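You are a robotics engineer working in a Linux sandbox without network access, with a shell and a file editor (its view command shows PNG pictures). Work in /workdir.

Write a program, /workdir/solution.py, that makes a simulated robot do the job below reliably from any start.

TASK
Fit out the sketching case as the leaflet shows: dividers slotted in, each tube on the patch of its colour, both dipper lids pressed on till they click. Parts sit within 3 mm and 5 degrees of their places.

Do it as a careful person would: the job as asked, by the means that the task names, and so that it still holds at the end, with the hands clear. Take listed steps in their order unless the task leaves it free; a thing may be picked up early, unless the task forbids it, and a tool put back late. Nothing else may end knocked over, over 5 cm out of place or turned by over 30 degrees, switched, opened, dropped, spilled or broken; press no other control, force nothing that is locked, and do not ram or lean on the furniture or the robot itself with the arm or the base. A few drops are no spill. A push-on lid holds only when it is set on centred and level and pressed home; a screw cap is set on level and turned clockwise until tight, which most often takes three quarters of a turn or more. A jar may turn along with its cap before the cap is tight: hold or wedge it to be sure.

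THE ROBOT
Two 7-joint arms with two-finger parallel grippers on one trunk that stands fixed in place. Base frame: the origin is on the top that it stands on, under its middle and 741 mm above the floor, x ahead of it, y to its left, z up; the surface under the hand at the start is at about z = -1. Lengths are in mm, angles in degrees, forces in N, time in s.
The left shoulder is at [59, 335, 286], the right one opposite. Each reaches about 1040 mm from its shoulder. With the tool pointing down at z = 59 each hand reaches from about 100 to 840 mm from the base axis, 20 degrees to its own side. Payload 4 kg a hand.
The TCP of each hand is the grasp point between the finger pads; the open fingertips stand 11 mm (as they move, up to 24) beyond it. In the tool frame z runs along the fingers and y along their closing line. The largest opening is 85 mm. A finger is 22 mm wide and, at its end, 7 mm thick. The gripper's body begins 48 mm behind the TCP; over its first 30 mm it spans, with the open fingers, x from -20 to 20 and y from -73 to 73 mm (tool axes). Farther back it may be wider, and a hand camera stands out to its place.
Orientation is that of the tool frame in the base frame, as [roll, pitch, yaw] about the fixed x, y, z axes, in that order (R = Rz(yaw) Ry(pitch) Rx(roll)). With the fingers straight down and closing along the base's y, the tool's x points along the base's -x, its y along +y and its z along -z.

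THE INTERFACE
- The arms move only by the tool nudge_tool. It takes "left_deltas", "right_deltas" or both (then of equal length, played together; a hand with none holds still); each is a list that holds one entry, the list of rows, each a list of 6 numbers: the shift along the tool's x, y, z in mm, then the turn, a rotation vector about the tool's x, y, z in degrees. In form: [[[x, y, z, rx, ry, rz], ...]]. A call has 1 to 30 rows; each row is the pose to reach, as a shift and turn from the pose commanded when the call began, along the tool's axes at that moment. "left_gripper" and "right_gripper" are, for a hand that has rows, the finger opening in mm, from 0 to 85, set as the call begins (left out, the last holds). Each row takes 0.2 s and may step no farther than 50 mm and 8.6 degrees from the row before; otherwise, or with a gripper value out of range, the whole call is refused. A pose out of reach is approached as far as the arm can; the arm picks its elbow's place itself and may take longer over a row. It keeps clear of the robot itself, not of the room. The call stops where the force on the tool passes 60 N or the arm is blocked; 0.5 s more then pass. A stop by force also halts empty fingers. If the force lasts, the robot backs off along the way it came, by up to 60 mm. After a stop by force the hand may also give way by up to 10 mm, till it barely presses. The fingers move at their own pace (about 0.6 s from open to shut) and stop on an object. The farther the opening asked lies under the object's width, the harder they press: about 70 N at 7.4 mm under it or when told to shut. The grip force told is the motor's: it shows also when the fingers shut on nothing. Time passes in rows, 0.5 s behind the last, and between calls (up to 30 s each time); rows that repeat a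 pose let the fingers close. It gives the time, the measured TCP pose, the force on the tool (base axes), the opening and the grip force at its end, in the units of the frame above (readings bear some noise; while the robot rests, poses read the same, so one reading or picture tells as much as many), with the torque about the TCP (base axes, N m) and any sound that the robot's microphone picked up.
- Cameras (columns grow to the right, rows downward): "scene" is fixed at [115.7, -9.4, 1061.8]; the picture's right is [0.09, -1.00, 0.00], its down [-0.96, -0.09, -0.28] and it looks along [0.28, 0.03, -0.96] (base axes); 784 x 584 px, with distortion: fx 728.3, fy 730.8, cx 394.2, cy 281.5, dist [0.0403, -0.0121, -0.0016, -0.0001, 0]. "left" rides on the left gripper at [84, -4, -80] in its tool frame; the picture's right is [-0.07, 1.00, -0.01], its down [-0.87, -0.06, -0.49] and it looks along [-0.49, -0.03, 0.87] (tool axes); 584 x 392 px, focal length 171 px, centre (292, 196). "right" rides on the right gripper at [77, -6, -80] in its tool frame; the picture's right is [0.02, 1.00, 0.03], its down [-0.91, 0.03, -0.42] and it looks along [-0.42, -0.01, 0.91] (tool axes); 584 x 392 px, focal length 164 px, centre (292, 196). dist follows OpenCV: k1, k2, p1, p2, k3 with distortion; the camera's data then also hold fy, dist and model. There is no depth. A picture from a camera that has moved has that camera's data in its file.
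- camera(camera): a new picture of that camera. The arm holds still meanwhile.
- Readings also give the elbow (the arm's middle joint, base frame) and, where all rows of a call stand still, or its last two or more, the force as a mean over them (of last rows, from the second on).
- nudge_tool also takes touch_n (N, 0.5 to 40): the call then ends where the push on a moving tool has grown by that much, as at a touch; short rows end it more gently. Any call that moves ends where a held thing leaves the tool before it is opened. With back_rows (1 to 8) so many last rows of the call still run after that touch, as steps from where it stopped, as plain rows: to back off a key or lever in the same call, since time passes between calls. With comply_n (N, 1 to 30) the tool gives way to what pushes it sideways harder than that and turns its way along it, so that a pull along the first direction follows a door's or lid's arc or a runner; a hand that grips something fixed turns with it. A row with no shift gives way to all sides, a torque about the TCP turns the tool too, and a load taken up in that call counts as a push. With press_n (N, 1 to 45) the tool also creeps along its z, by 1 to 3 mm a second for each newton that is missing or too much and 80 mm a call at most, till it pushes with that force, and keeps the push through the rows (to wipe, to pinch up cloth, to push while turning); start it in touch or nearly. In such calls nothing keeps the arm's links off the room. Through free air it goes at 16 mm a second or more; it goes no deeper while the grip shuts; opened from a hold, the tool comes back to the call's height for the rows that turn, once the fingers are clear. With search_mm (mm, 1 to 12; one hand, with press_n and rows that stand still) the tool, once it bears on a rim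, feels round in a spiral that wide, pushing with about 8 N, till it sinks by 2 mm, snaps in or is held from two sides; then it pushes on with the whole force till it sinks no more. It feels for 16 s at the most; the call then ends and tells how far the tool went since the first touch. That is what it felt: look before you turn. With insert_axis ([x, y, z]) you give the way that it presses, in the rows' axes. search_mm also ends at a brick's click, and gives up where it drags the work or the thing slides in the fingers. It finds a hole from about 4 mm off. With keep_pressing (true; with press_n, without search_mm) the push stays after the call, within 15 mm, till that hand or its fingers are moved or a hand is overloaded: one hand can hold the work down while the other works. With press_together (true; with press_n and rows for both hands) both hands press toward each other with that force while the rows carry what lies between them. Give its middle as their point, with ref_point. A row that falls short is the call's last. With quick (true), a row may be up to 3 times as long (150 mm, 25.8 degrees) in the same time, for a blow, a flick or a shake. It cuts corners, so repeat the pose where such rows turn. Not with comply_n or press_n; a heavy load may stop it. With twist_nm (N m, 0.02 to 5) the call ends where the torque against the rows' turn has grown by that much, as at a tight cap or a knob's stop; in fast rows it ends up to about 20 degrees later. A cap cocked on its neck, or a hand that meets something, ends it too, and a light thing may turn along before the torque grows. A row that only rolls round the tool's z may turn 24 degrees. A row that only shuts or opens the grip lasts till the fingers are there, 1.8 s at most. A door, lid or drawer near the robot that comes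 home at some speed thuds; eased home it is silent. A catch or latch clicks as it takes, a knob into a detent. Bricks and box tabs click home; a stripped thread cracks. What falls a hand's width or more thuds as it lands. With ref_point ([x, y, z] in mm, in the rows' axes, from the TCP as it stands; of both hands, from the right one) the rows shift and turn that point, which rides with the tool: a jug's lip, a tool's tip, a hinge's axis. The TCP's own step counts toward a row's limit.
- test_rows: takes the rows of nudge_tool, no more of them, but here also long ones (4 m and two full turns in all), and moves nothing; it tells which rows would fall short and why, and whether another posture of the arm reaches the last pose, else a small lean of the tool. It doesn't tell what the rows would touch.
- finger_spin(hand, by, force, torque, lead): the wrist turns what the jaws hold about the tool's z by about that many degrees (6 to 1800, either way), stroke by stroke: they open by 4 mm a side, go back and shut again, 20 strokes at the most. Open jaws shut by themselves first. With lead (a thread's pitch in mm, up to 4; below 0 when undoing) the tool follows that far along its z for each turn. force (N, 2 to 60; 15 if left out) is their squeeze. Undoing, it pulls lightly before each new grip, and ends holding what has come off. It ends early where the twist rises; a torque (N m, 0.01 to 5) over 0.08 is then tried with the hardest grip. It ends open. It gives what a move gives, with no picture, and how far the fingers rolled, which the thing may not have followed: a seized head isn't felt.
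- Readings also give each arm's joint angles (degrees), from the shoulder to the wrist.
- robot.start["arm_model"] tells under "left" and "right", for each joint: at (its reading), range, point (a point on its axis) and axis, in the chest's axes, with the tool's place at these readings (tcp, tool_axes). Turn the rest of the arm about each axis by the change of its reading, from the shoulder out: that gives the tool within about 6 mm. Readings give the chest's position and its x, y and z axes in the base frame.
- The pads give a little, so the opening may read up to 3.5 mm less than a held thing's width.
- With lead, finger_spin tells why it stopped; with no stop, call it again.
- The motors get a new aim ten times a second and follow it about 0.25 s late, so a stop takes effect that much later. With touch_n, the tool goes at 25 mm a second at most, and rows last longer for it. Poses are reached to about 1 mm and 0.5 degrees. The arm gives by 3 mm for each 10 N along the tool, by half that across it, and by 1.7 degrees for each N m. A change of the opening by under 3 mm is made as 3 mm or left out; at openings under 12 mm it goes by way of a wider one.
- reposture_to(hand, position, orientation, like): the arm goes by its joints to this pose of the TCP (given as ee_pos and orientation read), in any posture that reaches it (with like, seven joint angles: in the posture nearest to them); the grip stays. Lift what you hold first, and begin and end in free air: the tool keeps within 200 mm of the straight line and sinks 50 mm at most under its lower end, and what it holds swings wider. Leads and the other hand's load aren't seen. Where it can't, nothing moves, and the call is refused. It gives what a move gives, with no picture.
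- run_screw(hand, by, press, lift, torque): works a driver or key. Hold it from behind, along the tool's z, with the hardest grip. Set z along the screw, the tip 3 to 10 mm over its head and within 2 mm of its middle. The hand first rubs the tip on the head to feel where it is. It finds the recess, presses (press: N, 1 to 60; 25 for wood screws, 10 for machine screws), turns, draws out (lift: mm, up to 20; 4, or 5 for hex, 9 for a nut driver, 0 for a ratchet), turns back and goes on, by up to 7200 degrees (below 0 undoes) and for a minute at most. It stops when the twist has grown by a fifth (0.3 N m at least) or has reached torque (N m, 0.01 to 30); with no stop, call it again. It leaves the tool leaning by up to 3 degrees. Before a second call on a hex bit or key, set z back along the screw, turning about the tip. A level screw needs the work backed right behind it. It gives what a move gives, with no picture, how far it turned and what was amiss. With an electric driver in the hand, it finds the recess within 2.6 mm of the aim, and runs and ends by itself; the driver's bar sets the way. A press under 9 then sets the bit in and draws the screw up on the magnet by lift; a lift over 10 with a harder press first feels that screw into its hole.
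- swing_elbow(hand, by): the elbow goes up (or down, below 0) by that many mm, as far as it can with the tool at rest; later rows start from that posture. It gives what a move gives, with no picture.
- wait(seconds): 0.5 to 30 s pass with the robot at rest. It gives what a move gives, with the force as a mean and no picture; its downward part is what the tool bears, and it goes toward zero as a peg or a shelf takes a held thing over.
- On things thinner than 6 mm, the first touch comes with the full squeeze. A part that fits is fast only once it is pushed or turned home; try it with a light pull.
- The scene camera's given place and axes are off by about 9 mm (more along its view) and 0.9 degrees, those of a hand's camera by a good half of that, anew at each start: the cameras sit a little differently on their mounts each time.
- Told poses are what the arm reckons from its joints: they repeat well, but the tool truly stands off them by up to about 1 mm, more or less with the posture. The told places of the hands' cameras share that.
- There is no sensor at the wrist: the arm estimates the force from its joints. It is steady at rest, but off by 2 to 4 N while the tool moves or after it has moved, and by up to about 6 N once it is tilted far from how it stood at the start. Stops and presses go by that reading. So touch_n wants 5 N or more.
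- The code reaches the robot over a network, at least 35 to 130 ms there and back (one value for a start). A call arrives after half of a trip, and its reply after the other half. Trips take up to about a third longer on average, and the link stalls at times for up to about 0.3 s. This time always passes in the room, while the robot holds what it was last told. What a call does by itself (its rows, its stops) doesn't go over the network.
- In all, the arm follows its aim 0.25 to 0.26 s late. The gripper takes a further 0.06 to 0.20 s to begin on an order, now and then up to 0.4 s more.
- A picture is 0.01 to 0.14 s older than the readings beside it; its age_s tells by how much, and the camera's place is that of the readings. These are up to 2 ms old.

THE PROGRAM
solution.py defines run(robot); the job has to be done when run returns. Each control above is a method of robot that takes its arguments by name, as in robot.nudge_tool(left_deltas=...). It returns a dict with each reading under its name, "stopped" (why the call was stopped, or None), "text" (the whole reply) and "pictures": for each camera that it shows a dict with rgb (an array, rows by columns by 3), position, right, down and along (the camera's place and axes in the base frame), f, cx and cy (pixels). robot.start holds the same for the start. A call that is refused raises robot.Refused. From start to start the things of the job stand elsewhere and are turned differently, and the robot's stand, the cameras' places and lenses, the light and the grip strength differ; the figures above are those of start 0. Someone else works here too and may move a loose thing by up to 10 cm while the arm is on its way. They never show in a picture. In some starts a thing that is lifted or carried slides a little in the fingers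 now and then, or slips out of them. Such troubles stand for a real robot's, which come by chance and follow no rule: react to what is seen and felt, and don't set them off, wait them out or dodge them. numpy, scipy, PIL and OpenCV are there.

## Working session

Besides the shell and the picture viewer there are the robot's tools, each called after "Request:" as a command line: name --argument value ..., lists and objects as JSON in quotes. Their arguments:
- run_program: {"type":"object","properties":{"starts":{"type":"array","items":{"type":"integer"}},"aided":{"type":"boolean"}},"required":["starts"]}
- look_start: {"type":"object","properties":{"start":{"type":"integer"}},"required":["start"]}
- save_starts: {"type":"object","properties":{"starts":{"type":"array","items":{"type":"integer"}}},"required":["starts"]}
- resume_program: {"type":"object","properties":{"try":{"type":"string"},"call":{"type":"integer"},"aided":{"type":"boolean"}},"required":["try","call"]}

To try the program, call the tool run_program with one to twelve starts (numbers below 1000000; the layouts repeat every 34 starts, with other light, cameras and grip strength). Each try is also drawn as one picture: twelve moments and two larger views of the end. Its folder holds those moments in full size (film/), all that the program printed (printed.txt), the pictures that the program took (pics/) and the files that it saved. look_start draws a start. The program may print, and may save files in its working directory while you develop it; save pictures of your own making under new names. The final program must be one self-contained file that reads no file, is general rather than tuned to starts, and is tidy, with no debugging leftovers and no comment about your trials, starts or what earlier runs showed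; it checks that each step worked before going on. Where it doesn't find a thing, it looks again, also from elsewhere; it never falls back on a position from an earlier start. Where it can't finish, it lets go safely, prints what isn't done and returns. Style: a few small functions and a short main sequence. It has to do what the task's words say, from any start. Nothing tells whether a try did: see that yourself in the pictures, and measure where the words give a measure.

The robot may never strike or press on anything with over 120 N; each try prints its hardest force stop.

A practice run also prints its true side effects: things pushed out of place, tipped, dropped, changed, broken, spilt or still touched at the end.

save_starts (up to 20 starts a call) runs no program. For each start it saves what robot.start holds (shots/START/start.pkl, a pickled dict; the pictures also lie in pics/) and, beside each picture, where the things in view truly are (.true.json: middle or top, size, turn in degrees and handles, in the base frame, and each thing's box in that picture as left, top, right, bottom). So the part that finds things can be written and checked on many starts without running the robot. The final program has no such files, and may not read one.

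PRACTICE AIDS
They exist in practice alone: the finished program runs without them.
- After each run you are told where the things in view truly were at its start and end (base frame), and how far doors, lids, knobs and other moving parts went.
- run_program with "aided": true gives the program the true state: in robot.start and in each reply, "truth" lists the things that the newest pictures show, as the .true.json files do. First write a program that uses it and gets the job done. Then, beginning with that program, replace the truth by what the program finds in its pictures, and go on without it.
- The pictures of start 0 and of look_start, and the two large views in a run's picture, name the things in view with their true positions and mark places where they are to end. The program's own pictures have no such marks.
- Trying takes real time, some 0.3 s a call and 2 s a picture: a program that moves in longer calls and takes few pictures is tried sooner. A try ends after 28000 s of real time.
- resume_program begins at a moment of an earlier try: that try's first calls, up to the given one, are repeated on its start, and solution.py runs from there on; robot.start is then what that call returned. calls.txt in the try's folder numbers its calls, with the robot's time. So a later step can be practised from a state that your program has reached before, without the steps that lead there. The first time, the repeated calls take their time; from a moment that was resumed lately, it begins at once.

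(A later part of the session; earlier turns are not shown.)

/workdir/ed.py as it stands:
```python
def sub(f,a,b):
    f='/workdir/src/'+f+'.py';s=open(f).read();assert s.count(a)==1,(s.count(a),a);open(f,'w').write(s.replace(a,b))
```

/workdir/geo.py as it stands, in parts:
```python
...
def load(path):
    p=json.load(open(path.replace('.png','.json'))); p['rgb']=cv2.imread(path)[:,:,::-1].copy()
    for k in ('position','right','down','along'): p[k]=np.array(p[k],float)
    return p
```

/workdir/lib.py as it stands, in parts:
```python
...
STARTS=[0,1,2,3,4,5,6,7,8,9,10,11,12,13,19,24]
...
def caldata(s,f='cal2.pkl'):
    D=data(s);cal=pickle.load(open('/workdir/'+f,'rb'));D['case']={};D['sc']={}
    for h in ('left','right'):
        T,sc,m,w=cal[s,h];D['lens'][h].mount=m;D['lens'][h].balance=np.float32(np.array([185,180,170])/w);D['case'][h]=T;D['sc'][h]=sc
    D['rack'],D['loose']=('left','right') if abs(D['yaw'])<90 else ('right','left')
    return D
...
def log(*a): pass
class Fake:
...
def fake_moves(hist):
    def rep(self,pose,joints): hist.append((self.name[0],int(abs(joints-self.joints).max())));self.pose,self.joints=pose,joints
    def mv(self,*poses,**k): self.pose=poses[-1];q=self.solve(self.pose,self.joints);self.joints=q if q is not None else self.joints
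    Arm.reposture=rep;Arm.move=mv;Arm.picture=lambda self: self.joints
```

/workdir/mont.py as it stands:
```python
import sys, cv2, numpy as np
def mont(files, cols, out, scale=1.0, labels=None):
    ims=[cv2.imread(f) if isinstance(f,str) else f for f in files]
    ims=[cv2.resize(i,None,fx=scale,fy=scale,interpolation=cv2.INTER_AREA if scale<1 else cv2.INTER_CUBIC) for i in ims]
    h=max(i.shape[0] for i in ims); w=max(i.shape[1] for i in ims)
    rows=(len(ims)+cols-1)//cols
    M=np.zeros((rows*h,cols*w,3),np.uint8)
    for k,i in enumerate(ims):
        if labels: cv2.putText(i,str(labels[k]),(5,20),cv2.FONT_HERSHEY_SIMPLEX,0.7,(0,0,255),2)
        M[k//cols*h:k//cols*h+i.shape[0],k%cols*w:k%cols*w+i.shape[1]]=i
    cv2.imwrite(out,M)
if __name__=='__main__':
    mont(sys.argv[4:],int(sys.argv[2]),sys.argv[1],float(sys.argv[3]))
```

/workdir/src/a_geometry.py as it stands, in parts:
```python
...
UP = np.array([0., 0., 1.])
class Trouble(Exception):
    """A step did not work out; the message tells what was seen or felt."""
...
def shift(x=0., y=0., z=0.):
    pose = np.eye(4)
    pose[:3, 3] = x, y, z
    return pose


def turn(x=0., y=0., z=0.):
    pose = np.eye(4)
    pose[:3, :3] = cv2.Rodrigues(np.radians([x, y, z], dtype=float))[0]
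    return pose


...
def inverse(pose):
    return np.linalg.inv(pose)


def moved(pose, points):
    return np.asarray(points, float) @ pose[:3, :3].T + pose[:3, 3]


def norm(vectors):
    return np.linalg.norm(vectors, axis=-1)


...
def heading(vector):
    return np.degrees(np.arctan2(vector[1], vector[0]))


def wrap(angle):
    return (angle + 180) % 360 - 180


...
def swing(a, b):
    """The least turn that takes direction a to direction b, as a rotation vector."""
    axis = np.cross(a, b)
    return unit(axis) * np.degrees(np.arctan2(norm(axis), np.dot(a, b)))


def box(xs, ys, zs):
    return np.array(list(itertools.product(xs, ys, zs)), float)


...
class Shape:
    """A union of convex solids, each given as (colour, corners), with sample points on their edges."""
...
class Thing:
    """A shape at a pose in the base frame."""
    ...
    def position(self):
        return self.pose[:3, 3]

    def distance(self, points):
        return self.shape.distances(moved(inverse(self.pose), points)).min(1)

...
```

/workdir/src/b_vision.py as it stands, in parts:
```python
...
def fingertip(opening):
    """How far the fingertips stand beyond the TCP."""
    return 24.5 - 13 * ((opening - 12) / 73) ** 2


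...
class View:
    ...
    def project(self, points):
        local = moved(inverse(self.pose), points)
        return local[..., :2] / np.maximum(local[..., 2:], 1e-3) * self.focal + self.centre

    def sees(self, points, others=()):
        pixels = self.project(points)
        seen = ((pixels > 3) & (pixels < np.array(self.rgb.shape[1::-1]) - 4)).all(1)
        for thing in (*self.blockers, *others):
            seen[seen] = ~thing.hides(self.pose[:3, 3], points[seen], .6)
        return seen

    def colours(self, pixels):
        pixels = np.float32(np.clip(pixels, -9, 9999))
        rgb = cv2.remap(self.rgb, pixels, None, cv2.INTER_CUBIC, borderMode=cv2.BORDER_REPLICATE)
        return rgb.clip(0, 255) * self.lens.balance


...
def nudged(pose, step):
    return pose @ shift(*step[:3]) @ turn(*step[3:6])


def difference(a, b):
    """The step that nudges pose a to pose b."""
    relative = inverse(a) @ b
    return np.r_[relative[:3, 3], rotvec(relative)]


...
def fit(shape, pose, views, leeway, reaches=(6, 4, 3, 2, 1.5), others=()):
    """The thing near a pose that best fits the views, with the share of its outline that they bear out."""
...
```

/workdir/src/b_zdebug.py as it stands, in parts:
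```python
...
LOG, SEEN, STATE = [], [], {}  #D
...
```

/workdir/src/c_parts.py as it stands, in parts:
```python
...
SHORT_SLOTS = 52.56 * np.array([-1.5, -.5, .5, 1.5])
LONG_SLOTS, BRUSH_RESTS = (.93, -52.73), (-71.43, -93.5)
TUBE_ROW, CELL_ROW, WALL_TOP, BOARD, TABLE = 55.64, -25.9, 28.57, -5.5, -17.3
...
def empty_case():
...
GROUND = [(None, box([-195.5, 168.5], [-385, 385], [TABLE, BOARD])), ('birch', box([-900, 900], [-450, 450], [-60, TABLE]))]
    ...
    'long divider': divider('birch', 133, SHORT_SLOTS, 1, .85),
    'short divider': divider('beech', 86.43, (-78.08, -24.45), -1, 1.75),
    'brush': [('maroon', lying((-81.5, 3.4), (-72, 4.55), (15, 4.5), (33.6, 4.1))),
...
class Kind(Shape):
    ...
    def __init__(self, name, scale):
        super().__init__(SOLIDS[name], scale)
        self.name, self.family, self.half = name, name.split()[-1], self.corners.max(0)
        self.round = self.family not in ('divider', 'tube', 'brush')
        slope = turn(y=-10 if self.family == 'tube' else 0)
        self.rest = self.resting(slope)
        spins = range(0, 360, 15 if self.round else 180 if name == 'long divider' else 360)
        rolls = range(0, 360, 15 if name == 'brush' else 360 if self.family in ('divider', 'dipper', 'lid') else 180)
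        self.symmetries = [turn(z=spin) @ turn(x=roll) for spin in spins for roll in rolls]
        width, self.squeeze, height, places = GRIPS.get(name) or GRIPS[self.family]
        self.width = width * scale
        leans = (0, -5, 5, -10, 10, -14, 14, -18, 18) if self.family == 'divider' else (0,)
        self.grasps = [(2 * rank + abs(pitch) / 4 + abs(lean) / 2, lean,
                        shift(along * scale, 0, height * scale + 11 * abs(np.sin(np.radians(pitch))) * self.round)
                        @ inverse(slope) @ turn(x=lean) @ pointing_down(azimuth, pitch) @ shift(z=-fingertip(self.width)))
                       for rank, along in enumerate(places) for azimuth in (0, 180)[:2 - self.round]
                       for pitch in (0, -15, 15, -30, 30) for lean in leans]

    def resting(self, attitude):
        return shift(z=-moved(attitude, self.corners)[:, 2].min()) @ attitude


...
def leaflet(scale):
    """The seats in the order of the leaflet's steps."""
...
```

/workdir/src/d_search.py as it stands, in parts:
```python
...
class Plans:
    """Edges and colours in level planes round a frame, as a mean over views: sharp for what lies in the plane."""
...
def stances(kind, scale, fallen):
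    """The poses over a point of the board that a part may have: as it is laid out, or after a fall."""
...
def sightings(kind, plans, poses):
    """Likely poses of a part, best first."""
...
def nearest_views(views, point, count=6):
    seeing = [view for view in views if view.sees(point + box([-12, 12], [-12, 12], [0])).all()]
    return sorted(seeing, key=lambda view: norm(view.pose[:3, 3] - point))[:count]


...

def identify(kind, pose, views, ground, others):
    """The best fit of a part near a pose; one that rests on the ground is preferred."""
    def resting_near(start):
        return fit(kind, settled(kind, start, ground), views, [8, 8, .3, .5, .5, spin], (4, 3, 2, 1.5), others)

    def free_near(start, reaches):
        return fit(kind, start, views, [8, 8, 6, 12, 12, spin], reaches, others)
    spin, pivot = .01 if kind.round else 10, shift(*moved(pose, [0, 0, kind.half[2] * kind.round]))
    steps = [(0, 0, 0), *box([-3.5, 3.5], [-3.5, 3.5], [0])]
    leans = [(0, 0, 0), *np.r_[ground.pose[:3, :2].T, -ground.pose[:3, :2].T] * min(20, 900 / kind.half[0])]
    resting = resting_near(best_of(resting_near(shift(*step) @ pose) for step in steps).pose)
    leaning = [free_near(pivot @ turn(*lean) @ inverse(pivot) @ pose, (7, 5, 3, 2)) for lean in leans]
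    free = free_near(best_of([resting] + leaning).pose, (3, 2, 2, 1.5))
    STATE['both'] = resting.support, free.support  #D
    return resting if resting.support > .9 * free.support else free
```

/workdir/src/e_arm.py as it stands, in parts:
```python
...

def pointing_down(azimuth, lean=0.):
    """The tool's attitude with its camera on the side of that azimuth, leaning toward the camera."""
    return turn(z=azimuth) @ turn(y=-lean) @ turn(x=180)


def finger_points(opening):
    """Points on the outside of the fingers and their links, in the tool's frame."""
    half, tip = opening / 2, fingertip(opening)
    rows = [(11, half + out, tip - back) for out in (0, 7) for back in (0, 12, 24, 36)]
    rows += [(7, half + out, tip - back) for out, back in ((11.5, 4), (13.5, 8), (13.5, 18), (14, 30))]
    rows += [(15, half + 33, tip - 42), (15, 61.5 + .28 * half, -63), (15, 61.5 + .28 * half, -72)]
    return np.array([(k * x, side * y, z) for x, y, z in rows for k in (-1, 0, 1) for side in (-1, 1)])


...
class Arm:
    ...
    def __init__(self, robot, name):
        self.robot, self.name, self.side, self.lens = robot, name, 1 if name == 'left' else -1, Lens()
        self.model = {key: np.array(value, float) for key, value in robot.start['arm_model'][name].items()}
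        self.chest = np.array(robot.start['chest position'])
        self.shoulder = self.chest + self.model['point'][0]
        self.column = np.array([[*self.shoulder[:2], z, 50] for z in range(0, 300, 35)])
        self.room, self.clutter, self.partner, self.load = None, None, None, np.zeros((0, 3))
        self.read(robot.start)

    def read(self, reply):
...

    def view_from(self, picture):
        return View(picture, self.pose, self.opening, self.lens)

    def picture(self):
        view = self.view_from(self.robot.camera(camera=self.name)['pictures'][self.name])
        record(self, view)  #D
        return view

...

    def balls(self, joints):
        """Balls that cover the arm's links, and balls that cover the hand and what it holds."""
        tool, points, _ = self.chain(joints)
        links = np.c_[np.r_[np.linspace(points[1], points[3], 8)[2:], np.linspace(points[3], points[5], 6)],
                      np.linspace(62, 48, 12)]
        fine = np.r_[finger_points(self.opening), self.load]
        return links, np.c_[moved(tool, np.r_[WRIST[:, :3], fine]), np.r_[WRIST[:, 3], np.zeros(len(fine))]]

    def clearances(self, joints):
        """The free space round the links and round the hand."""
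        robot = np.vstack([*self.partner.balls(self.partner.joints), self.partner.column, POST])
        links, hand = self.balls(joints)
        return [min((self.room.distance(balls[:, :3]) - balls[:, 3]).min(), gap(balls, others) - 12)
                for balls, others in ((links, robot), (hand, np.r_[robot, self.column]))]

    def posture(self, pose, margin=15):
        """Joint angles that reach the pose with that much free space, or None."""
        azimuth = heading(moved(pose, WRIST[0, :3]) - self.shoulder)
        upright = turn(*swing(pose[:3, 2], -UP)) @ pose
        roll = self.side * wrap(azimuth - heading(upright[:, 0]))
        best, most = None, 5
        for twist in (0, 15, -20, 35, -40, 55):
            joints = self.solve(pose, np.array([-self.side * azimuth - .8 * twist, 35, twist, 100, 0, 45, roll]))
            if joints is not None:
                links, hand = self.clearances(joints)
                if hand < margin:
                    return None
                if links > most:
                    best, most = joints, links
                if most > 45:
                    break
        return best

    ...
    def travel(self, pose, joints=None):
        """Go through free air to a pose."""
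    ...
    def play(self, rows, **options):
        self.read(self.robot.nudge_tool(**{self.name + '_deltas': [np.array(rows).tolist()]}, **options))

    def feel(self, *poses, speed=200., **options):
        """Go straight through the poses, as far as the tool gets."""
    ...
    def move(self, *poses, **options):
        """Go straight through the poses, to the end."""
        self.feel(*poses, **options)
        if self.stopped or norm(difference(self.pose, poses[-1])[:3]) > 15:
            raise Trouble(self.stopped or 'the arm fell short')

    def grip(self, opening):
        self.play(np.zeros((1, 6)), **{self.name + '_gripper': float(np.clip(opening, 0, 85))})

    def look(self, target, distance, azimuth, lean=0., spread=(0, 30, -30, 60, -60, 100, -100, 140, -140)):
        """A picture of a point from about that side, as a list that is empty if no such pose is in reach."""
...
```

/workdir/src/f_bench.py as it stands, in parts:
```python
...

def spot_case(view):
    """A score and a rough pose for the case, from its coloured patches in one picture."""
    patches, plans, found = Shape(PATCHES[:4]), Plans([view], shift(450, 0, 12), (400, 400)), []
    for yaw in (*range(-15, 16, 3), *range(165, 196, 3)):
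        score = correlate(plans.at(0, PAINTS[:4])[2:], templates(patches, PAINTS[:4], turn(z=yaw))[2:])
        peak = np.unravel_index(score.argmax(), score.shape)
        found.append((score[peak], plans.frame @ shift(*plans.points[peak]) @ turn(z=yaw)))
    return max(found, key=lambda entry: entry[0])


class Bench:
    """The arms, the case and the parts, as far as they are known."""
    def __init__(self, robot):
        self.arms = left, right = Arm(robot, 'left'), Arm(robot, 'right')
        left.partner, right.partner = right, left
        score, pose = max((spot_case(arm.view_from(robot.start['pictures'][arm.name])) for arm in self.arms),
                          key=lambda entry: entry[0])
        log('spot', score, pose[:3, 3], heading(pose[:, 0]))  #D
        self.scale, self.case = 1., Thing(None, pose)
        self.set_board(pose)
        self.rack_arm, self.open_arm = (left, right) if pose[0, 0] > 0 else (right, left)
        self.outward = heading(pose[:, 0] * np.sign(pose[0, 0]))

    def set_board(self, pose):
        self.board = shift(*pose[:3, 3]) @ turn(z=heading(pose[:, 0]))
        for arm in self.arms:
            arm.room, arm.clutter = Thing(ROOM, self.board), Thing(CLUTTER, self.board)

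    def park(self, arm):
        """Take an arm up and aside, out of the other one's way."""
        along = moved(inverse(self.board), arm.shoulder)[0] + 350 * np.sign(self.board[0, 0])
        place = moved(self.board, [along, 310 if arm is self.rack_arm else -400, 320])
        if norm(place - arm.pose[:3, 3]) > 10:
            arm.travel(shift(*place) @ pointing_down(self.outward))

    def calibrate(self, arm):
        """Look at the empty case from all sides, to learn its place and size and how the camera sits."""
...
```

```bash
cd /workdir && python3 - <<'E'
from ed import sub
sub('c_parts',"""        width, self.squeeze,""","""        self.notches = scale * {'long divider': box(SHORT_SLOTS, [0], [6]),
                                'short divider': box(SHORT_NOTCHES, [0], [-4])}.get(name, np.zeros((0, 3)))
        self.fixable = np.array([1, 1, 1, name != 'brush', 1, not self.round]) + 1e-3
        width, self.squeeze,""")
sub('c_parts',"(-78.08, -24.45)","SHORT_NOTCHES")
sub('c_parts',"LONG_SLOTS, BRUSH_RESTS = (.93, -52.73), ","LONG_SLOTS, SHORT_NOTCHES, BRUSH_RESTS = (.93, -52.73), (-24.45, -78.08), ")
sub('d_search',"""    return resting if resting.support > .9 * free.support else free
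""","""    part = resting if resting.support > .9 * free.support else free
    if kind.family == 'divider':
        ways = [part.pose @ turn(*half_turn) for half_turn in 180 * np.eye(4)[:, :3]]
        STATE['notch'] = np.array([notch_contrast(kind, way, views) for way in ways]).round()  #D
        part = free_near(max(ways, key=lambda way: notch_contrast(kind, way, views)), (3, 2, 1.5))
    return part
""")
sub('d_search',"""def identify(""","""def notch_contrast(kind, pose, views):
    \"\"\"How much the places where a divider would have its notches differ from the wood beside them.\"\"\"
    total = 0
    for view, notch in itertools.product(views, kind.notches):
        face = np.sign(moved(inverse(pose), view.pose[:3, 3])[1]) * kind.half[1]
        spots = moved(pose, notch + box([0, -5.5, 5.5], [face], [0]))
        if view.sees(spots).all():
            rgb = view.colours(view.project(spots)[None])[0]
            total += norm(rgb[1:] - rgb[0]).min()
    return total


def identify(""")
sub('d_search',"[8, 8, .3, .5, .5, spin]","kind.fixable * [8, 8, .3, .5, .5, 10]")
sub('d_search',"[8, 8, 6, 12, 12, spin]","kind.fixable * [8, 8, 6, 12, 12, 10]")
sub('d_search',"spin, pivot = .01 if kind.round else 10, ","pivot = ")
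s=open('src/e_arm.py').read()
a=s.index('    half, tip = opening / 2');b=s.index('def gap')
s=s[:a]+'''    knuckle = box([-15, 15], [61.5 + .14 * opening], [-63, -72])
    points = np.r_[FINGER.points + [0, opening / 2, fingertip(opening)], knuckle]
    return np.r_[points, points * [1, -1, 1]]


'''+s[b:]
s=s.replace('''

def pointing_down''','''FINGER = Shape([('black', [(x, y, z) for x in (-half, half) for y, z in outline]) for half, outline in (
    (11, [(0, 0), (7, 0), (7, -37), (0, -37)]), (7, [(7.1, -.5), (11.5, -4), (13.5, -8), (14, -30)]),
    (15, [(14.1, -30), (33, -42), (7, -42)]))])


def pointing_down''',1)
open('src/e_arm.py','w').write(s)
sub('f_bench',"""        self.outward =""","""        self.ground, self.seats, self.loose = None, [], []
        self.outward =""")
s=open('src/f_bench.py').read().rstrip()+'''

    def take_stock(self):
        """Learn where the case and all the parts are."""
        views = []
        for arm in (self.open_arm, self.rack_arm):
            self.park(arm.partner)
            self.calibrate(arm)
            self.set_board(self.case.pose)
            views += self.survey(arm)
        self.ground, self.seats = Thing(Shape(GROUND, self.scale), self.board), leaflet(self.scale)
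        self.search(Plans(views, self.board, (320, 450)), fallen=False)

    def survey(self, arm, turned=0):
        views = []
        for x, y, azimuth in RACK_VIEWS if arm is self.rack_arm else OPEN_VIEWS:
            views += arm.look(moved(self.board, [x, y, 0]), 195, heading(self.board[:, 0]) + azimuth + turned)
        return views

    def placed(self):
        return [Thing(seat.kind, self.case.pose @ seat.found) for seat in self.seats if seat.found is not None]

    def around(self, point, reach=100, but=None):
        """The known things near a point."""
        return [thing for thing in (self.case, *self.loose, *self.placed())
                if thing is not but and thing.distance(point[None])[0] < reach]

    def missing(self, kind):
        return (sum(seat.kind is kind and seat.found is None for seat in self.seats)
                - sum(part.shape is kind for part in self.loose))

    def search(self, plans, fallen):
        """Add the parts that are missing and show in the plans to the known ones."""
        def vacant(pose):
            inside = (abs(moved(inverse(self.case.pose), pose[:3, 3])[:2]) < self.case.shape.corners.max(0)[:2]).all()
            return (fallen or not inside) and not self.around(pose[:3, 3], 1 if fallen else 6)
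        for kind in dict.fromkeys(seat.kind for seat in sorted(self.seats, key=lambda s: s.kind.name == 'dipper')):
            if not self.missing(kind):
                continue
            poses, found = itertools.islice(sightings(kind, plans, stances(kind, self.scale, fallen)), 40), []
            for pose in itertools.islice(filter(vacant, poses), self.missing(kind) + 2):
                views = nearest_views(plans.views, pose[:3, 3])
                if len(views) > 1:
                    found.append(identify(kind, pose, views, self.ground, self.around(pose[:3, 3])))
            for part in sorted(found, key=lambda thing: -thing.support):
                if part.support > SEEN_WELL and self.missing(kind) and vacant(part.pose):
                    self.loose.append(part)
                log('found' if part in self.loose else '  not', told(part, self.board))  #D

    def arms_for(self, point):
        """The arms, the one on the point's side first."""
        return (self.rack_arm, self.open_arm)[::1 if moved(inverse(self.board), point)[1] > 40 else -1]

    def look_for(self, kind, near):
        """Find a lost part: round the place where it was last, then all over the table from two sides."""
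        arm = self.arms_for(near)[0]
        self.park(arm.partner)
        arm.grip(85)
        frame = self.board @ shift(*moved(inverse(self.board), near)[:2])
        views = [view for spot in box([-60, 60], [-70, 70], [0])[[0, 1, 3, 2]]
                 for view in arm.look(moved(frame, spot), 210, heading(arm.pose[:, 0]))]
        for turned in (None, 0, 60):
            for arm in (arm, arm.partner) if turned is not None else ():
                self.park(arm.partner)
                arm.grip(85)
                views += self.survey(arm, turned)
            plans = Plans(views, *((frame, (220, 220)) if turned is None else (self.board, (350, 450))))
            for fallen in (False, True):
                self.search(plans, fallen)
                if not self.missing(kind):
                    return

    def follow_case(self, views, others=()):
        case = fit(self.case.shape, self.case.pose, views, [5, 5, 1, .05, .05, 2], (6, 4, 2, 1.5), [*self.placed(), *others])
        log('case', difference(self.case.pose, case.pose), 'support', case.support)  #D
        if case.support < .2:
            raise Trouble('the case is not where it was')
        self.case = case


'''
s=s.replace('''

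def spot_case''','''OPEN_VIEWS = [(160, -60, 90), (190, -200, 90), (190, -330, 90), (60, -330, 90), (60, -200, 90), (-70, -200, 90),
              (-70, -330, 90), (-190, -310, 90), (-200, -180, 90), (-190, -50, 90)]  # x, y, the camera's side
RACK_VIEWS = [(-180, 80, -90), (-140, 270, -90), (0, 320, -90), (90, 250, -90), (-30, 190, -90), (150, 90, -90)]
SEEN_WELL = .3


def spot_case''',1)
open('src/f_bench.py','w').write(s)
E
cat >> src/b_zdebug.py <<'E'
def told(part, frame):  #D
    p = inverse(frame) @ part.pose  #D
    s = '%s %s yaw %.1f tilt %s support %.2f' % (part.shape.name, p[:3, 3].round(1), heading(p[:, 0]), swing(UP, p[:3, 2])[:2].round(1), part.support)  #D
    return s  #D
E
cat > src/g_handling.py <<'E'
# ---------------------------------------------------------------- handling a part

HOVER, LET_GO = 55, 5


def tilt(tool):
    return norm(swing(tool[:3, 2], -UP))


def finger_room(things, tool, *openings):
    points = moved(tool, np.vstack([finger_points(opening) for opening in openings]))
    return min([thing.distance(points).min() for thing in things], default=99)


def above(bench, tool, held, kind, height):
    """The tool's pose raised until the part that it holds is that high over the case's floor."""
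    return shift(z=bench.case.position[2] + height - moved(tool @ held, kind.corners)[:, 2].min()) @ tool


def release_pose(bench, tool, kind):
    """The lowest pose over this one in which the fingers can open without meeting the case or the dividers."""
    things = bench.around(moved(tool, [0, 0, 25]), 50)
    for rise in np.arange(0, 25, .5):
        if finger_room(things, shift(z=rise) @ tool, kind.width, kind.width + LET_GO) > .8:
            break
    return shift(z=rise) @ tool


def way_in(bench, arm, seat, held, tool):
    """The best of the part's equal poses in its seat that the arm can reach with this hold, or None."""
    options = []
    for symmetry in seat.kind.symmetries:
        goal = bench.case.pose @ seat.pose @ symmetry @ inverse(held)
        if tilt(goal) < 40:
            drop = release_pose(bench, goal, seat.kind)[2, 3] - goal[2, 3]
            options.append((drop + tilt(goal) / 2 + norm(difference(tool, goal)[3:]) / 90, symmetry, goal))
    for _, symmetry, goal in sorted(options, key=lambda option: option[0]):
        if all(arm.posture(shift(z=rise) @ goal) is not None for rise in (0, HOVER)):
            return seat.pose @ symmetry
    return None


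def plan_grasp(bench, arm, part, seat):
    """The best way for an arm to take a part: cost, tool pose, opening and the part's pose in the tool."""
    kind, things, best = part.shape, bench.around(part.position, 120, part), (150, None, None, None)
    options = []
    for symmetry, (cost, lean, grasp) in itertools.product(kind.symmetries, kind.grasps):
        tool = part.pose @ symmetry @ grasp
        if tool[2, 2] < -.7:
            roll = abs(wrap(heading(tool[:, 0]) - heading(tool[:3, 3] - arm.shoulder)))
            options.append((cost + tilt(tool) / 8 + roll / 90, lean, grasp, tool))
    for least, lean, grasp, tool in sorted(options, key=lambda option: option[0]):
        if least >= best[0]:
            break
        least += 10 * max(0, 1.5 - finger_room([bench.ground], tool, kind.width)) ** 2
        cost, opening = min((least + (16 - spare) / 2 + max(0, 4 - room) ** 2, kind.width + spare) for spare in (16, 11, 6)
                            for room in [finger_room(things, tool, kind.width, kind.width + spare)])
        tips = shift(*moved(grasp, [0, 0, fingertip(kind.width)]))
        held = inverse(tips @ turn(x=-lean) @ inverse(tips) @ grasp)
        if (cost < best[0] and all(arm.posture(tool @ shift(z=-back), 6, opening) is not None for back in (0, HOVER))
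                and way_in(bench, arm, seat, held, tool) is not None):
            best = cost, tool, opening + abs(lean) / 3, held
    return best


def hover_pose(bench, tool):
    hover = tool @ shift(z=-HOVER)
    return shift(z=max(0, bench.board[2, 3] + 75 - hover[2, 3])) @ hover


def side_views(arm, point, hover):
    """Pictures of a point from both sides of a hovering pose."""
    views = []
    for side in sorted((-65, 65), key=lambda y: norm(moved(hover, [0, y, 0]) - arm.pose[:3, 3])):
        for back in (40, 0, -50):
            pose = shift(*point[:2], hover[2, 3] + 10) @ pointing_down(heading(hover[:, 0])) @ shift(-back, side)
            joints = arm.posture(pose)
            if joints is not None:
                arm.travel(pose, joints)
                views.append(arm.picture())
                break
    return views


def approach(bench, seat):
    """Hover over a part for the seat and see closely how it lies; gives the arm, the part and the grasp."""
    parts = [part for part in bench.loose if part.shape is seat.kind]
    part = min(parts, key=lambda thing: norm(thing.position - bench.case.position) - 20 * thing.position[2] * seat.kind.round)
    for arm in bench.arms_for(part.position):
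        bench.park(arm.partner)
        cost, tool, opening, held = plan_grasp(bench, arm, part, seat)
        if tool is not None:
            break
    else:
        raise Trouble('neither hand can take it')
    log('plan', arm.name, cost, opening)  #D
    arm.grip(opening)
    hover = hover_pose(bench, tool)
    views = side_views(arm, part.position, hover)
    arm.travel(hover, arm.posture(hover, 2))
    views.append(arm.picture())
    bench.loose.remove(part)
    bench.last_place = part.position
    others = bench.around(part.position)
    seen = identify(seat.kind, part.pose, views, bench.ground, others)
    last = fit(seat.kind, seen.pose, views[-1:], [.5] * 6, (1.5,), others)
    log('seen', told(seen, bench.board), 'moved', difference(part.pose, seen.pose), STATE['both'], STATE.get('notch'), 'last', last.support)  #D
    if seen.support < SEEN_WELL or last.support < .6 * SEEN_WELL:
        raise Trouble('it is no longer there')
    bench.loose.append(seen)
    grasp = plan_grasp(bench, arm, seen, seat)[1:]
    if grasp[0] is None:
        raise Trouble('it lies otherwise than it did')
    return arm, seen, grasp


def pick(bench, seat):
    arm, part, (tool, opening, held) = approach(bench, seat)
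    kind, hover = seat.kind, hover_pose(bench, tool)
    if abs(opening - arm.opening) > 2:
        arm.grip(opening)
    if norm(difference(arm.pose, hover)) > 8:
        arm.travel(hover, arm.posture(hover, 2))
    arm.move(tool @ shift(z=-25))
    arm.feel(tool, touch_n=7)
    if norm(arm.pose[:3, 3] - tool[:3, 3]) > 2.5:
        arm.move(hover)
        raise Trouble('the fingers met something')
    arm.grip(kind.width - kind.squeeze)
    bench.loose.remove(part)
    slip = difference(tool, arm.pose) * [1, 0, 1, 0, 1, 0]
    held = inverse(nudged(np.eye(4), slip)) @ held
    log('gripped', kind.name, arm.opening - kind.width, arm.squeeze)  #D
    arm.hold(Thing(kind, held))
    arm.move(shift(z=12) @ arm.pose, speed=30)
    arm.move(above(bench, arm.pose, held, kind, 55), speed=100)
    return arm


def check_hold(arm, view):
    """See how the part sits in the fingers."""
    kind = arm.held.shape
    seen = fit(kind, arm.pose @ arm.held.pose, [view], kind.fixable * [1.5, .5, .7, .5, 1, .5], (4, 3, 2, 1.5))
    log('hold', difference(arm.pose @ arm.held.pose, seen.pose), 'support', seen.support, 'w', arm.opening - kind.width, arm.squeeze)  #D
    if seen.support < .15:
        raise Trouble('it is not in the fingers')
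    arm.hold(Thing(kind, inverse(arm.pose) @ seen.pose))
    return seen


def aim(bench, arm, target):
    """The tool pose that puts the part on its target, from one picture of both the part and the case."""
    view = arm.picture()
    bench.follow_case([view], [check_hold(arm, view)])
    return bench.case.pose @ target @ inverse(arm.held.pose)


def slot_in(arm, goal):
    """Lower a divider; where it lands on the edge of a slot, sway it sideways until it drops in."""
    arm.feel(goal, touch_n=6)
    for sway in (1, 2, 3):
        if arm.pose[2, 3] < goal[2, 3] + 1.5:
            break
        log('sway', sway, difference(goal, arm.pose))  #D
        leaning = shift(z=-2) @ arm.pose
        arm.feel(leaning, leaning @ shift(y=sway), leaning @ shift(y=-sway), leaning, speed=6)
        arm.feel(shift(z=goal[2, 3] - arm.pose[2, 3]) @ arm.pose, touch_n=6)


def place(bench, arm, seat):
    kind = seat.kind
    check_hold(arm, arm.picture())
    target = way_in(bench, arm, seat, arm.held.pose, arm.pose)
    if target is None:
        raise Trouble('its seat is out of reach')
    arm.travel(above(bench, bench.case.pose @ target @ inverse(arm.held.pose), arm.held.pose, kind, 50))
    goal = aim(bench, arm, target)
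    if kind.family == 'divider':
        arm.move(above(bench, goal, arm.held.pose, kind, WALL_TOP * bench.scale + 5))
        goal = aim(bench, arm, target)
        slot_in(arm, goal)
    else:
        goal = release_pose(bench, goal, kind)
        arm.feel(goal, touch_n=6)
    log('down', kind.name, difference(bench.case.pose @ target, arm.pose @ arm.held.pose), 'short', arm.pose[2, 3] - goal[2, 3])  #D
    if arm.pose[2, 3] > goal[2, 3] + (8 if kind.name == 'lid' else 2.5):
        raise Trouble('it does not go down into its seat')
    arm.grip(kind.width + LET_GO + 8 * (kind.family == 'divider'))
    arm.hold(None)
    arm.move(shift(z=15) @ arm.pose, shift(z=bench.board[2, 3] + 85 - arm.pose[2, 3]) @ arm.pose, speed=100)


def press_lid(bench, arm, seat):
    top = moved(bench.case.pose @ seat.pose, [0, 0, seat.kind.half[2] + fingertip(0)])
    home, hover = shift(*top) @ pointing_down(heading(arm.pose[:, 0])), arm.pose
    arm.grip(0)
    arm.move(shift(z=15) @ home)
    arm.feel(shift(z=-5) @ home, touch_n=6)
    for force in (12, 20, 30, 42):
        arm.play(np.zeros((6, 6)), press_n=force)
        log('press', force, difference(home, arm.pose), arm.text[-300:] if 'click' in arm.text else '')  #D
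        if 'click' in arm.text:
            break
    arm.move(hover)


def check_seat(bench, arm, seat):
    pose = bench.case.pose @ seat.pose
    views = side_views(arm, pose[:3, 3], arm.pose)
    bench.follow_case(views, [Thing(seat.kind, pose)])
    pose = bench.case.pose @ seat.pose
    seen = fit(seat.kind, pose, views, seat.kind.fixable * [4, 4, 2, 3, 3, 5], (5, 4, 3, 2, 1.5), bench.around(pose[:3, 3]))
    miss = difference(pose, seen.pose)
    log('SEAT', seat.kind.name, miss, 'support', seen.support)  #D
    seat.found = inverse(bench.case.pose) @ seen.pose


def fit_in(bench, seat):
    if seat.kind.name == 'lid':
        seat.pose[:2, 3] = bench.seats[bench.seats.index(seat) - 2].found[:2, 3]
    for _ in range(3):
        try:
            arm = next((arm for arm in bench.arms if arm.held), None)
            if arm is None:
                if bench.missing(seat.kind):
                    bench.look_for(seat.kind, bench.last_place)
                if not any(part.shape is seat.kind for part in bench.loose):
                    break
                arm = pick(bench, seat)
            place(bench, arm, seat)
            if seat.kind.name == 'lid':
                press_lid(bench, arm, seat)
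            check_seat(bench, arm, seat)
            return
        except Trouble as trouble:
            log('TROUBLE', seat.kind.name, trouble)  #D
            for arm in bench.arms:
                if arm.held:
                    bench.last_place = arm.pose[:3, 3]
                    if arm.opening < seat.kind.width - seat.kind.squeeze + .7 or arm.opening < .5 or 'fingers' in str(trouble):
                        arm.hold(None)
                    arm.feel(shift(z=max(0, bench.board[2, 3] + 100 - arm.pose[2, 3])) @ arm.pose)
    print('not done', seat.kind.name)
    if any(arm.held for arm in bench.arms):
        raise Trouble('stuck')
    seat.found = seat.pose


def run(robot):
    bench = Bench(robot)
    try:
        bench.take_stock()
        for seat in bench.seats:
            log('====', seat.kind.name, 'cpu', time.process_time())  #D
            fit_in(bench, seat)
        for arm in bench.arms:
            bench.park(arm)
    finally:
        pickle.dump(dict(seen=SEEN, scale=bench.scale, board=bench.board, case=bench.case.pose, lens={a.name: (a.lens.mount, a.lens.balance) for a in bench.arms}), open('state.pkl', 'wb'))  #D
E
python3 - <<'E'
from ed import sub
sub('e_arm',"self.room, self.clutter, self.partner, self.load = None, None, None, np.zeros((0, 3))","self.room = self.clutter = self.partner = self.held = None")
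sub('e_arm','''    def view_from(''','''    def hold(self, part):
        self.held = part

    def view_from(''')
sub('e_arm',"def balls(self, joints):","def balls(self, joints, opening=None):")
sub('e_arm',"        fine = np.r_[finger_points(self.opening), self.load]\n","""        fine = finger_points(opening or self.opening)
        if self.held:
            fine = np.r_[fine, moved(self.held.pose, self.held.shape.corners)]
""")
sub('e_arm',"def clearances(self, joints):","def clearances(self, joints, opening=None):")
sub('e_arm',"links, hand = self.balls(joints)","links, hand = self.balls(joints, opening)")
sub('e_arm',"def posture(self, pose, margin=15):","def posture(self, pose, margin=15, opening=None):")
sub('e_arm',"links, hand = self.clearances(joints)","links, hand = self.clearances(joints, opening)")
sub('e_arm',"def finger_points(opening):","def finger_points(opening, finger=FINGER.points):")
sub('e_arm',"np.r_[FINGER.points + [0,","np.r_[finger + [0,")
sub('e_arm',"finger_points(opening or self.opening)","finger_points(opening or self.opening, FINGER.corners)")
sub('f_bench',"self.ground, self.seats, self.loose = None, [], []","self.ground, self.seats, self.loose, self.last_place = None, [], [], pose[:3, 3]")
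E
cat > t15.py <<'E'
from lib import *
from multiprocessing import Pool
FD=pickle.load(open('found2.pkl','rb'))
def one(s):
    hist=[];fake_moves(hist);D=caldata(s);b=Bench(Fake(s));b.scale=sc=np.mean(list(D['sc'].values()));b.case=Thing(Shape(empty_case(),sc),D['case']['left']);b.set_board(b.case.pose)
    b.ground,b.seats=Thing(Shape(GROUND,sc),b.board),leaflet(sc);K={x.kind.name:x.kind for x in b.seats}
    b.loose=[Thing(K[n],P) for n in FD[s] for P in FD[s][n]];line=[];t=time.time()
    for seat in b.seats:
        part=min([p for p in b.loose if p.shape is seat.kind],key=lambda p:norm(p.position-b.case.position))
        for arm in b.arms_for(part.position):
            b.park(arm.partner);cost,tool,op,held=plan_grasp(b,arm,part,seat)
            if tool is not None: break
        if tool is None: line.append('NONE');continue
        try:
            arm.opening=op;h=hover_pose(b,tool);n=len(side_views(arm,part.position,h));arm.travel(h,arm.posture(h,2));b.loose.remove(part)
            arm.held=Thing(seat.kind,held);arm.move(above(b,tool,held,seat.kind,55));g=b.case.pose@way_in(b,arm,seat,held,tool)@inverse(held);arm.travel(above(b,g,held,seat.kind,50));arm.held=None
            line.append('%s%s%d/%.0f%s'%(seat.kind.name[:2],arm.name[0].upper(),cost,release_pose(b,g,seat.kind)[2,3]-g[2,3],'*'*(2-n)))
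        except Trouble as e: line.append(str(e));arm.held=None
        seat.found=seat.pose
    print(s,*line,'%.0fs'%(time.time()-t),flush=True)
Pool(2).map(one,STARTS,1)
E
timeout 570 python3 t15.py
```

```text
0 loL2/0 loL0/0 shL0/0 shL0/0* shL0/0* shL3/0* NONE grR48/12 blR5/12 reR1/14 yeR1/20* diR5/4 diR0/4* liR0/0 liR7/0 soR0/7 taR0/6 spR0/6 brL2/6* brL3/14* 19s
1 loL0/0 loL0/0 shL0/0 shL0/0 shL0/0* shL0/0* whR1/20 grR5/15 blR80/14 reR1/14 yeR1/20 diR0/4 diR0/4 liR0/0 liR0/0 soR0/7 taR2/6 spR0/6 brL2/6* brL2/14* 22s
3 loL0/0 loL0/0 shL0/0 shL0/0* shL0/0* shL6/0* whR1/20 NONE blR6/15 reR0/14 yeR1/20 diR0/4 diR0/4 liR0/0 liR0/0 soR6/7 taR0/7 spR0/6 brL2/6* brL2/14* 18s
2 loL0/0 loL0/0 shL0/0 shL0/0* shL0/0* shL8/0* whR1/20 grR1/14 NONE the arm has no free way yeR1/20* diR10/4 diR11/4** liR5/0 liR5/0 soR0/7 taR0/7 spR0/6 brL0/6* brL2/14* 24s
4 loL0/0 loL0/0 shL0/0 shL0/0 shL0/0* shL3/0* whR1/20 grR13/14 blR68/12 reR1/14 yeR3/20 diR0/4 diR0/4 liR0/0 liR0/0 the arm has no free way taR0/6 spR0/6 brL1/6 brL1/14* 20s
5 loL0/0 loL0/0 shL0/0 shL0/0* shL0/0* shL8/0* whR1/20 grR14/18 blR1/14 reR2/14* yeR1/20 diR0/4 diR0/4* liR0/0 liR1/0 soR0/7 taL5/7 spR0/6 brL2/6* brL4/14* 27s
6 loL0/0 loL0/0 shL0/0 shL0/0* shL0/0* shL8/0* whR1/20 grR1/14 blL1/14* reR1/14 yeR1/20* diR2/4 diR5/4 liR0/0 liR0/0 soR0/7 taR0/7 spL9/6* brL1/6 brL2/14* 22s
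7 loL0/0 loL0/0 shL0/0 shL0/0 shL0/0* shL3/0* whR1/20 grR1/14 blL5/12* the arm has no free way yeR1/20 diR0/4 diR0/4 liR0/0 liR0/0 soR0/7 taR0/6 spR0/6 brL0/6 brL0/14* 19s
8 loR0/0 loR0/0 shR0/0 shR0/0 shR0/0* shR0/0* whL1/20 grL4/14 blL1/14 reL4/16 yeL1/20 diL0/4 diL0/4 liL0/0 liL0/0 soL0/7 taL4/6* spL0/6 brR1/6 brR1/14* 21s
9 loL0/0 loL0/0 shL0/0 shL0/0 shL0/0* shL3/0* whR1/20 grR1/14 NONE reR1/14 yeR1/20 diR0/4 diR0/4 liR3/0 liR1/0 soR0/7 taR0/6 spR0/6 brL1/6 brL3/14* 17s
10 loL2/0 loL0/0 shL0/0 shL0/0 shL0/0* shL0/0* whR1/20 grR1/14 NONE reR54/14* yeR24/20 diR0/4 diR5/4 liR2/0 liR5/0 soR5/7 taR0/6 spL1/6 brL4/6** brL5/14** 23s
11 loL0/0 loL0/0 shL0/0 shL0/0* shL0/0* shL3/0* whR1/20 grR1/14 blL130/18* reR3/15 yeR62/22* diR0/4 diR0/4 liR0/0 liR6/0 soR0/7* taR0/6 spR0/6 brL4/6** brL4/14** 22s
12 loL2/0 loL0/0 shL0/0 shL0/0 shL0/0* shL0/0* whR1/20 grR1/14 NONE reR1/14 yeR1/20 diR0/4 diR0/4 liR0/0 liR0/0 soR0/7 taR5/6 spR0/6 brL2/6* brL5/14** 18s
13 loL0/0 loL0/0 shL0/0 shL0/0* shL0/0* shL6/0* whR1/20 grR1/14 blR6/16* reR2/14 yeR1/20 diR0/4 diR0/4 liR0/0 liR5/0 soR0/7 taR9/7* spR5/6 brL2/6* brL3/13* 23s
24 loL0/0 loL0/0 shL0/0 shL0/0* shL0/0* shL8/0* whR1/20 grR1/14 blR1/14 reR1/14 the arm has no free way diR1/4 diL7/4 liR0/0 liR6/0 soR0/7 taR0/7 spR2/6 brL2/6* brL3/14* 24s
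19 loR0/0 loR0/0 shR0/0 shR0/0* shR0/0* shR6/0* whL1/20 grL1/14 blL19/17 reL1/14* yeL1/20 diL5/4 diL0/4 liL5/0 liL0/0 soL0/7 taL0/7 spL0/6 brR1/6 brR1/14* 60s
```

```bash
cd /workdir && python3 - <<'E'
s=open('t15.py').read()
s=s.replace("        if tool is None: line.append('NONE');continue","""        if cost>40 and len(sys.argv)>1:
            part.support=0;print(s,told(part,b.board),'ground',b.ground.distance(moved(part.pose,part.shape.points)).min().round(1),'shoulder',moved(inverse(b.board),b.open_arm.shoulder)[:2].round())
            for sy in part.shape.symmetries:
              for c,l,g in part.shape.grasps:
                T=part.pose@sy@g
                if c==0 and T[2,2]<0: print('   az %d floor %.1f room %.1f'%(heading(T[:,0]),finger_room([b.ground],T,26),finger_room(b.around(part.position,120,part),T,26,32)),[(a.posture(T,6,40) is not None,way_in(b,a,seat,inverse(g),T) is not None) for a in b.arms if not b.park(a.partner)])
        if tool is None: line.append('NONE');continue""")
s=s.replace("line.append(str(e));","line.append(str(e));print(s,seat.kind.name,e,arm.held is not None,arm.joints.round(),moved(inverse(b.board),arm.pose[:3,3]).round(),np.round(arm.clearances(arm.joints)));")
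s=s.replace("STARTS,1)","[int(a) for a in sys.argv[1:]] or STARTS,1)").replace("    print(s,*line","    if len(sys.argv)<2: print(s,*line")
open('t15.py','w').write(s)
E
timeout 570 python3 t15.py 0 1 2 3 4 7 9 10 11 12 24
```

```text
0 white tube [-189.9 -356.9    2.8] yaw -80.9 tilt [-7.5 -6.8] support 0.00 ground -0.3 shoulder [-308. -365.]
   az -85 floor 4.8 room 18.9 [(False, True), (False, True)]
   az 94 floor 4.8 room 18.9 [(False, True), (False, True)]
0 green tube [ 143.  -311.6    2.6] yaw 68.3 tilt [  3.9 -10.2] support 0.00 ground -0.8 shoulder [-308. -365.]
   az 61 floor 2.6 room -3.1 [(False, True), (True, True)]
   az -118 floor 2.6 room -3.1 [(False, True), (True, True)]
2 blue tube [-164.5 -338.2    1.8] yaw -122.6 tilt [-9.  -0.2] support 0.00 ground -1.7 shoulder [-335. -363.]
   az -126 floor 2.8 room -11.1 [(False, True), (False, True)]
   az 53 floor 2.8 room -11.1 [(False, True), (False, True)]
2 red tube the arm has no free way False [ 2. 36.  0. 98. -0. 47. 20.] [ 136. -303.   85.] [177.  38.]
7 red tube the arm has no free way True [-5. 64.  0. 40.  0. 95. 21.] [ 188. -394.   85.] [81. 13.]
10 blue tube [-221.3 -337.4   -9.9] yaw 69.8 tilt [9.7 4.2] support 0.00 ground -1.6 shoulder [-310. -368.]
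   az 75 floor -3.3 room 18.2 [(True, True), (False, True)]
   az -104 floor -3.3 room 18.2 [(False, True), (False, True)]
10 red tube [ 181.2 -390.2   -9. ] yaw 76.8 tilt [8.1 0.1] support 0.00 ground -0.7 shoulder [-310. -368.]
   az 81 floor -2.1 room 99.0 [(False, True), (True, True)]
   az -98 floor -2.1 room 99.0 [(False, True), (False, True)]
12 blue tube [-188.1 -389.1   -5. ] yaw -39.3 tilt [ 25.9 -22.2] support 0.00 ground 0.4 shoulder [-362. -363.]
   az -28 floor -4.4 room 43.3 [(False, True), (False, True)]
   az 151 floor -4.4 room 43.3 [(False, True), (False, True)]
1 blue tube [-213.8 -179.5   -4.9] yaw 100.1 tilt [  7.9 -20.8] support 0.00 ground 2.1 shoulder [-447. -347.]
   az 103 floor 0.7 room 42.6 [(True, True), (False, True)]
   az -76 floor 0.7 room 42.6 [(True, True), (False, True)]
3 green tube [ 146.4 -339.1    4. ] yaw 77.0 tilt [9.4 7.3] support 0.00 ground 0.6 shoulder [-429. -365.]
   az 84 floor 3.7 room -12.2 [(False, True), (True, True)]
   az -95 floor 3.7 room -12.2 [(False, True), (True, True)]
4 blue tube [-211.2  -56.9   -8.5] yaw 88.8 tilt [  6.7 -12.7] support 0.00 ground -0.7 shoulder [-486. -349.]
   az 90 floor -1.8 room 29.0 [(True, True), (True, True)]
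   az -89 floor -1.8 room 29.0 [(True, True), (True, True)]
4 soap the arm has no free way False [45. 52.  0. 66.  0. 62.  4.] [-26.  52.  75.] [139. 134.]
9 blue tube [-206.8 -355.1   -4.6] yaw 98.3 tilt [  6.4 -30.7] support 0.00 ground 1.2 shoulder [-428. -339.]
   az 95 floor -2.4 room 43.5 [(False, True), (False, True)]
   az -84 floor -2.4 room 43.5 [(False, True), (False, True)]
11 blue tube [-171.4 -360.8    2.2] yaw -85.5 tilt [-7.5 -8.2] support 0.00 ground -1.2 shoulder [-322. -362.]
   az -79 floor 3.0 room 27.9 [(False, True), (False, True)]
   az 100 floor 3.0 room 27.9 [(False, True), (False, True)]
11 yellow tube [ -90.5 -323.7    2.4] yaw -102.7 tilt [-8.6 -4.4] support 0.00 ground -1.0 shoulder [-322. -362.]
   az -97 floor 3.0 room 74.3 [(True, True), (False, True)]
   az 82 floor 3.0 room 74.3 [(True, True), (False, True)]
24 yellow tube the arm has no free way False [33.  6. 34. 97. -3. 79.  1.] [-36. 310. 320.] [49. 54.]
```

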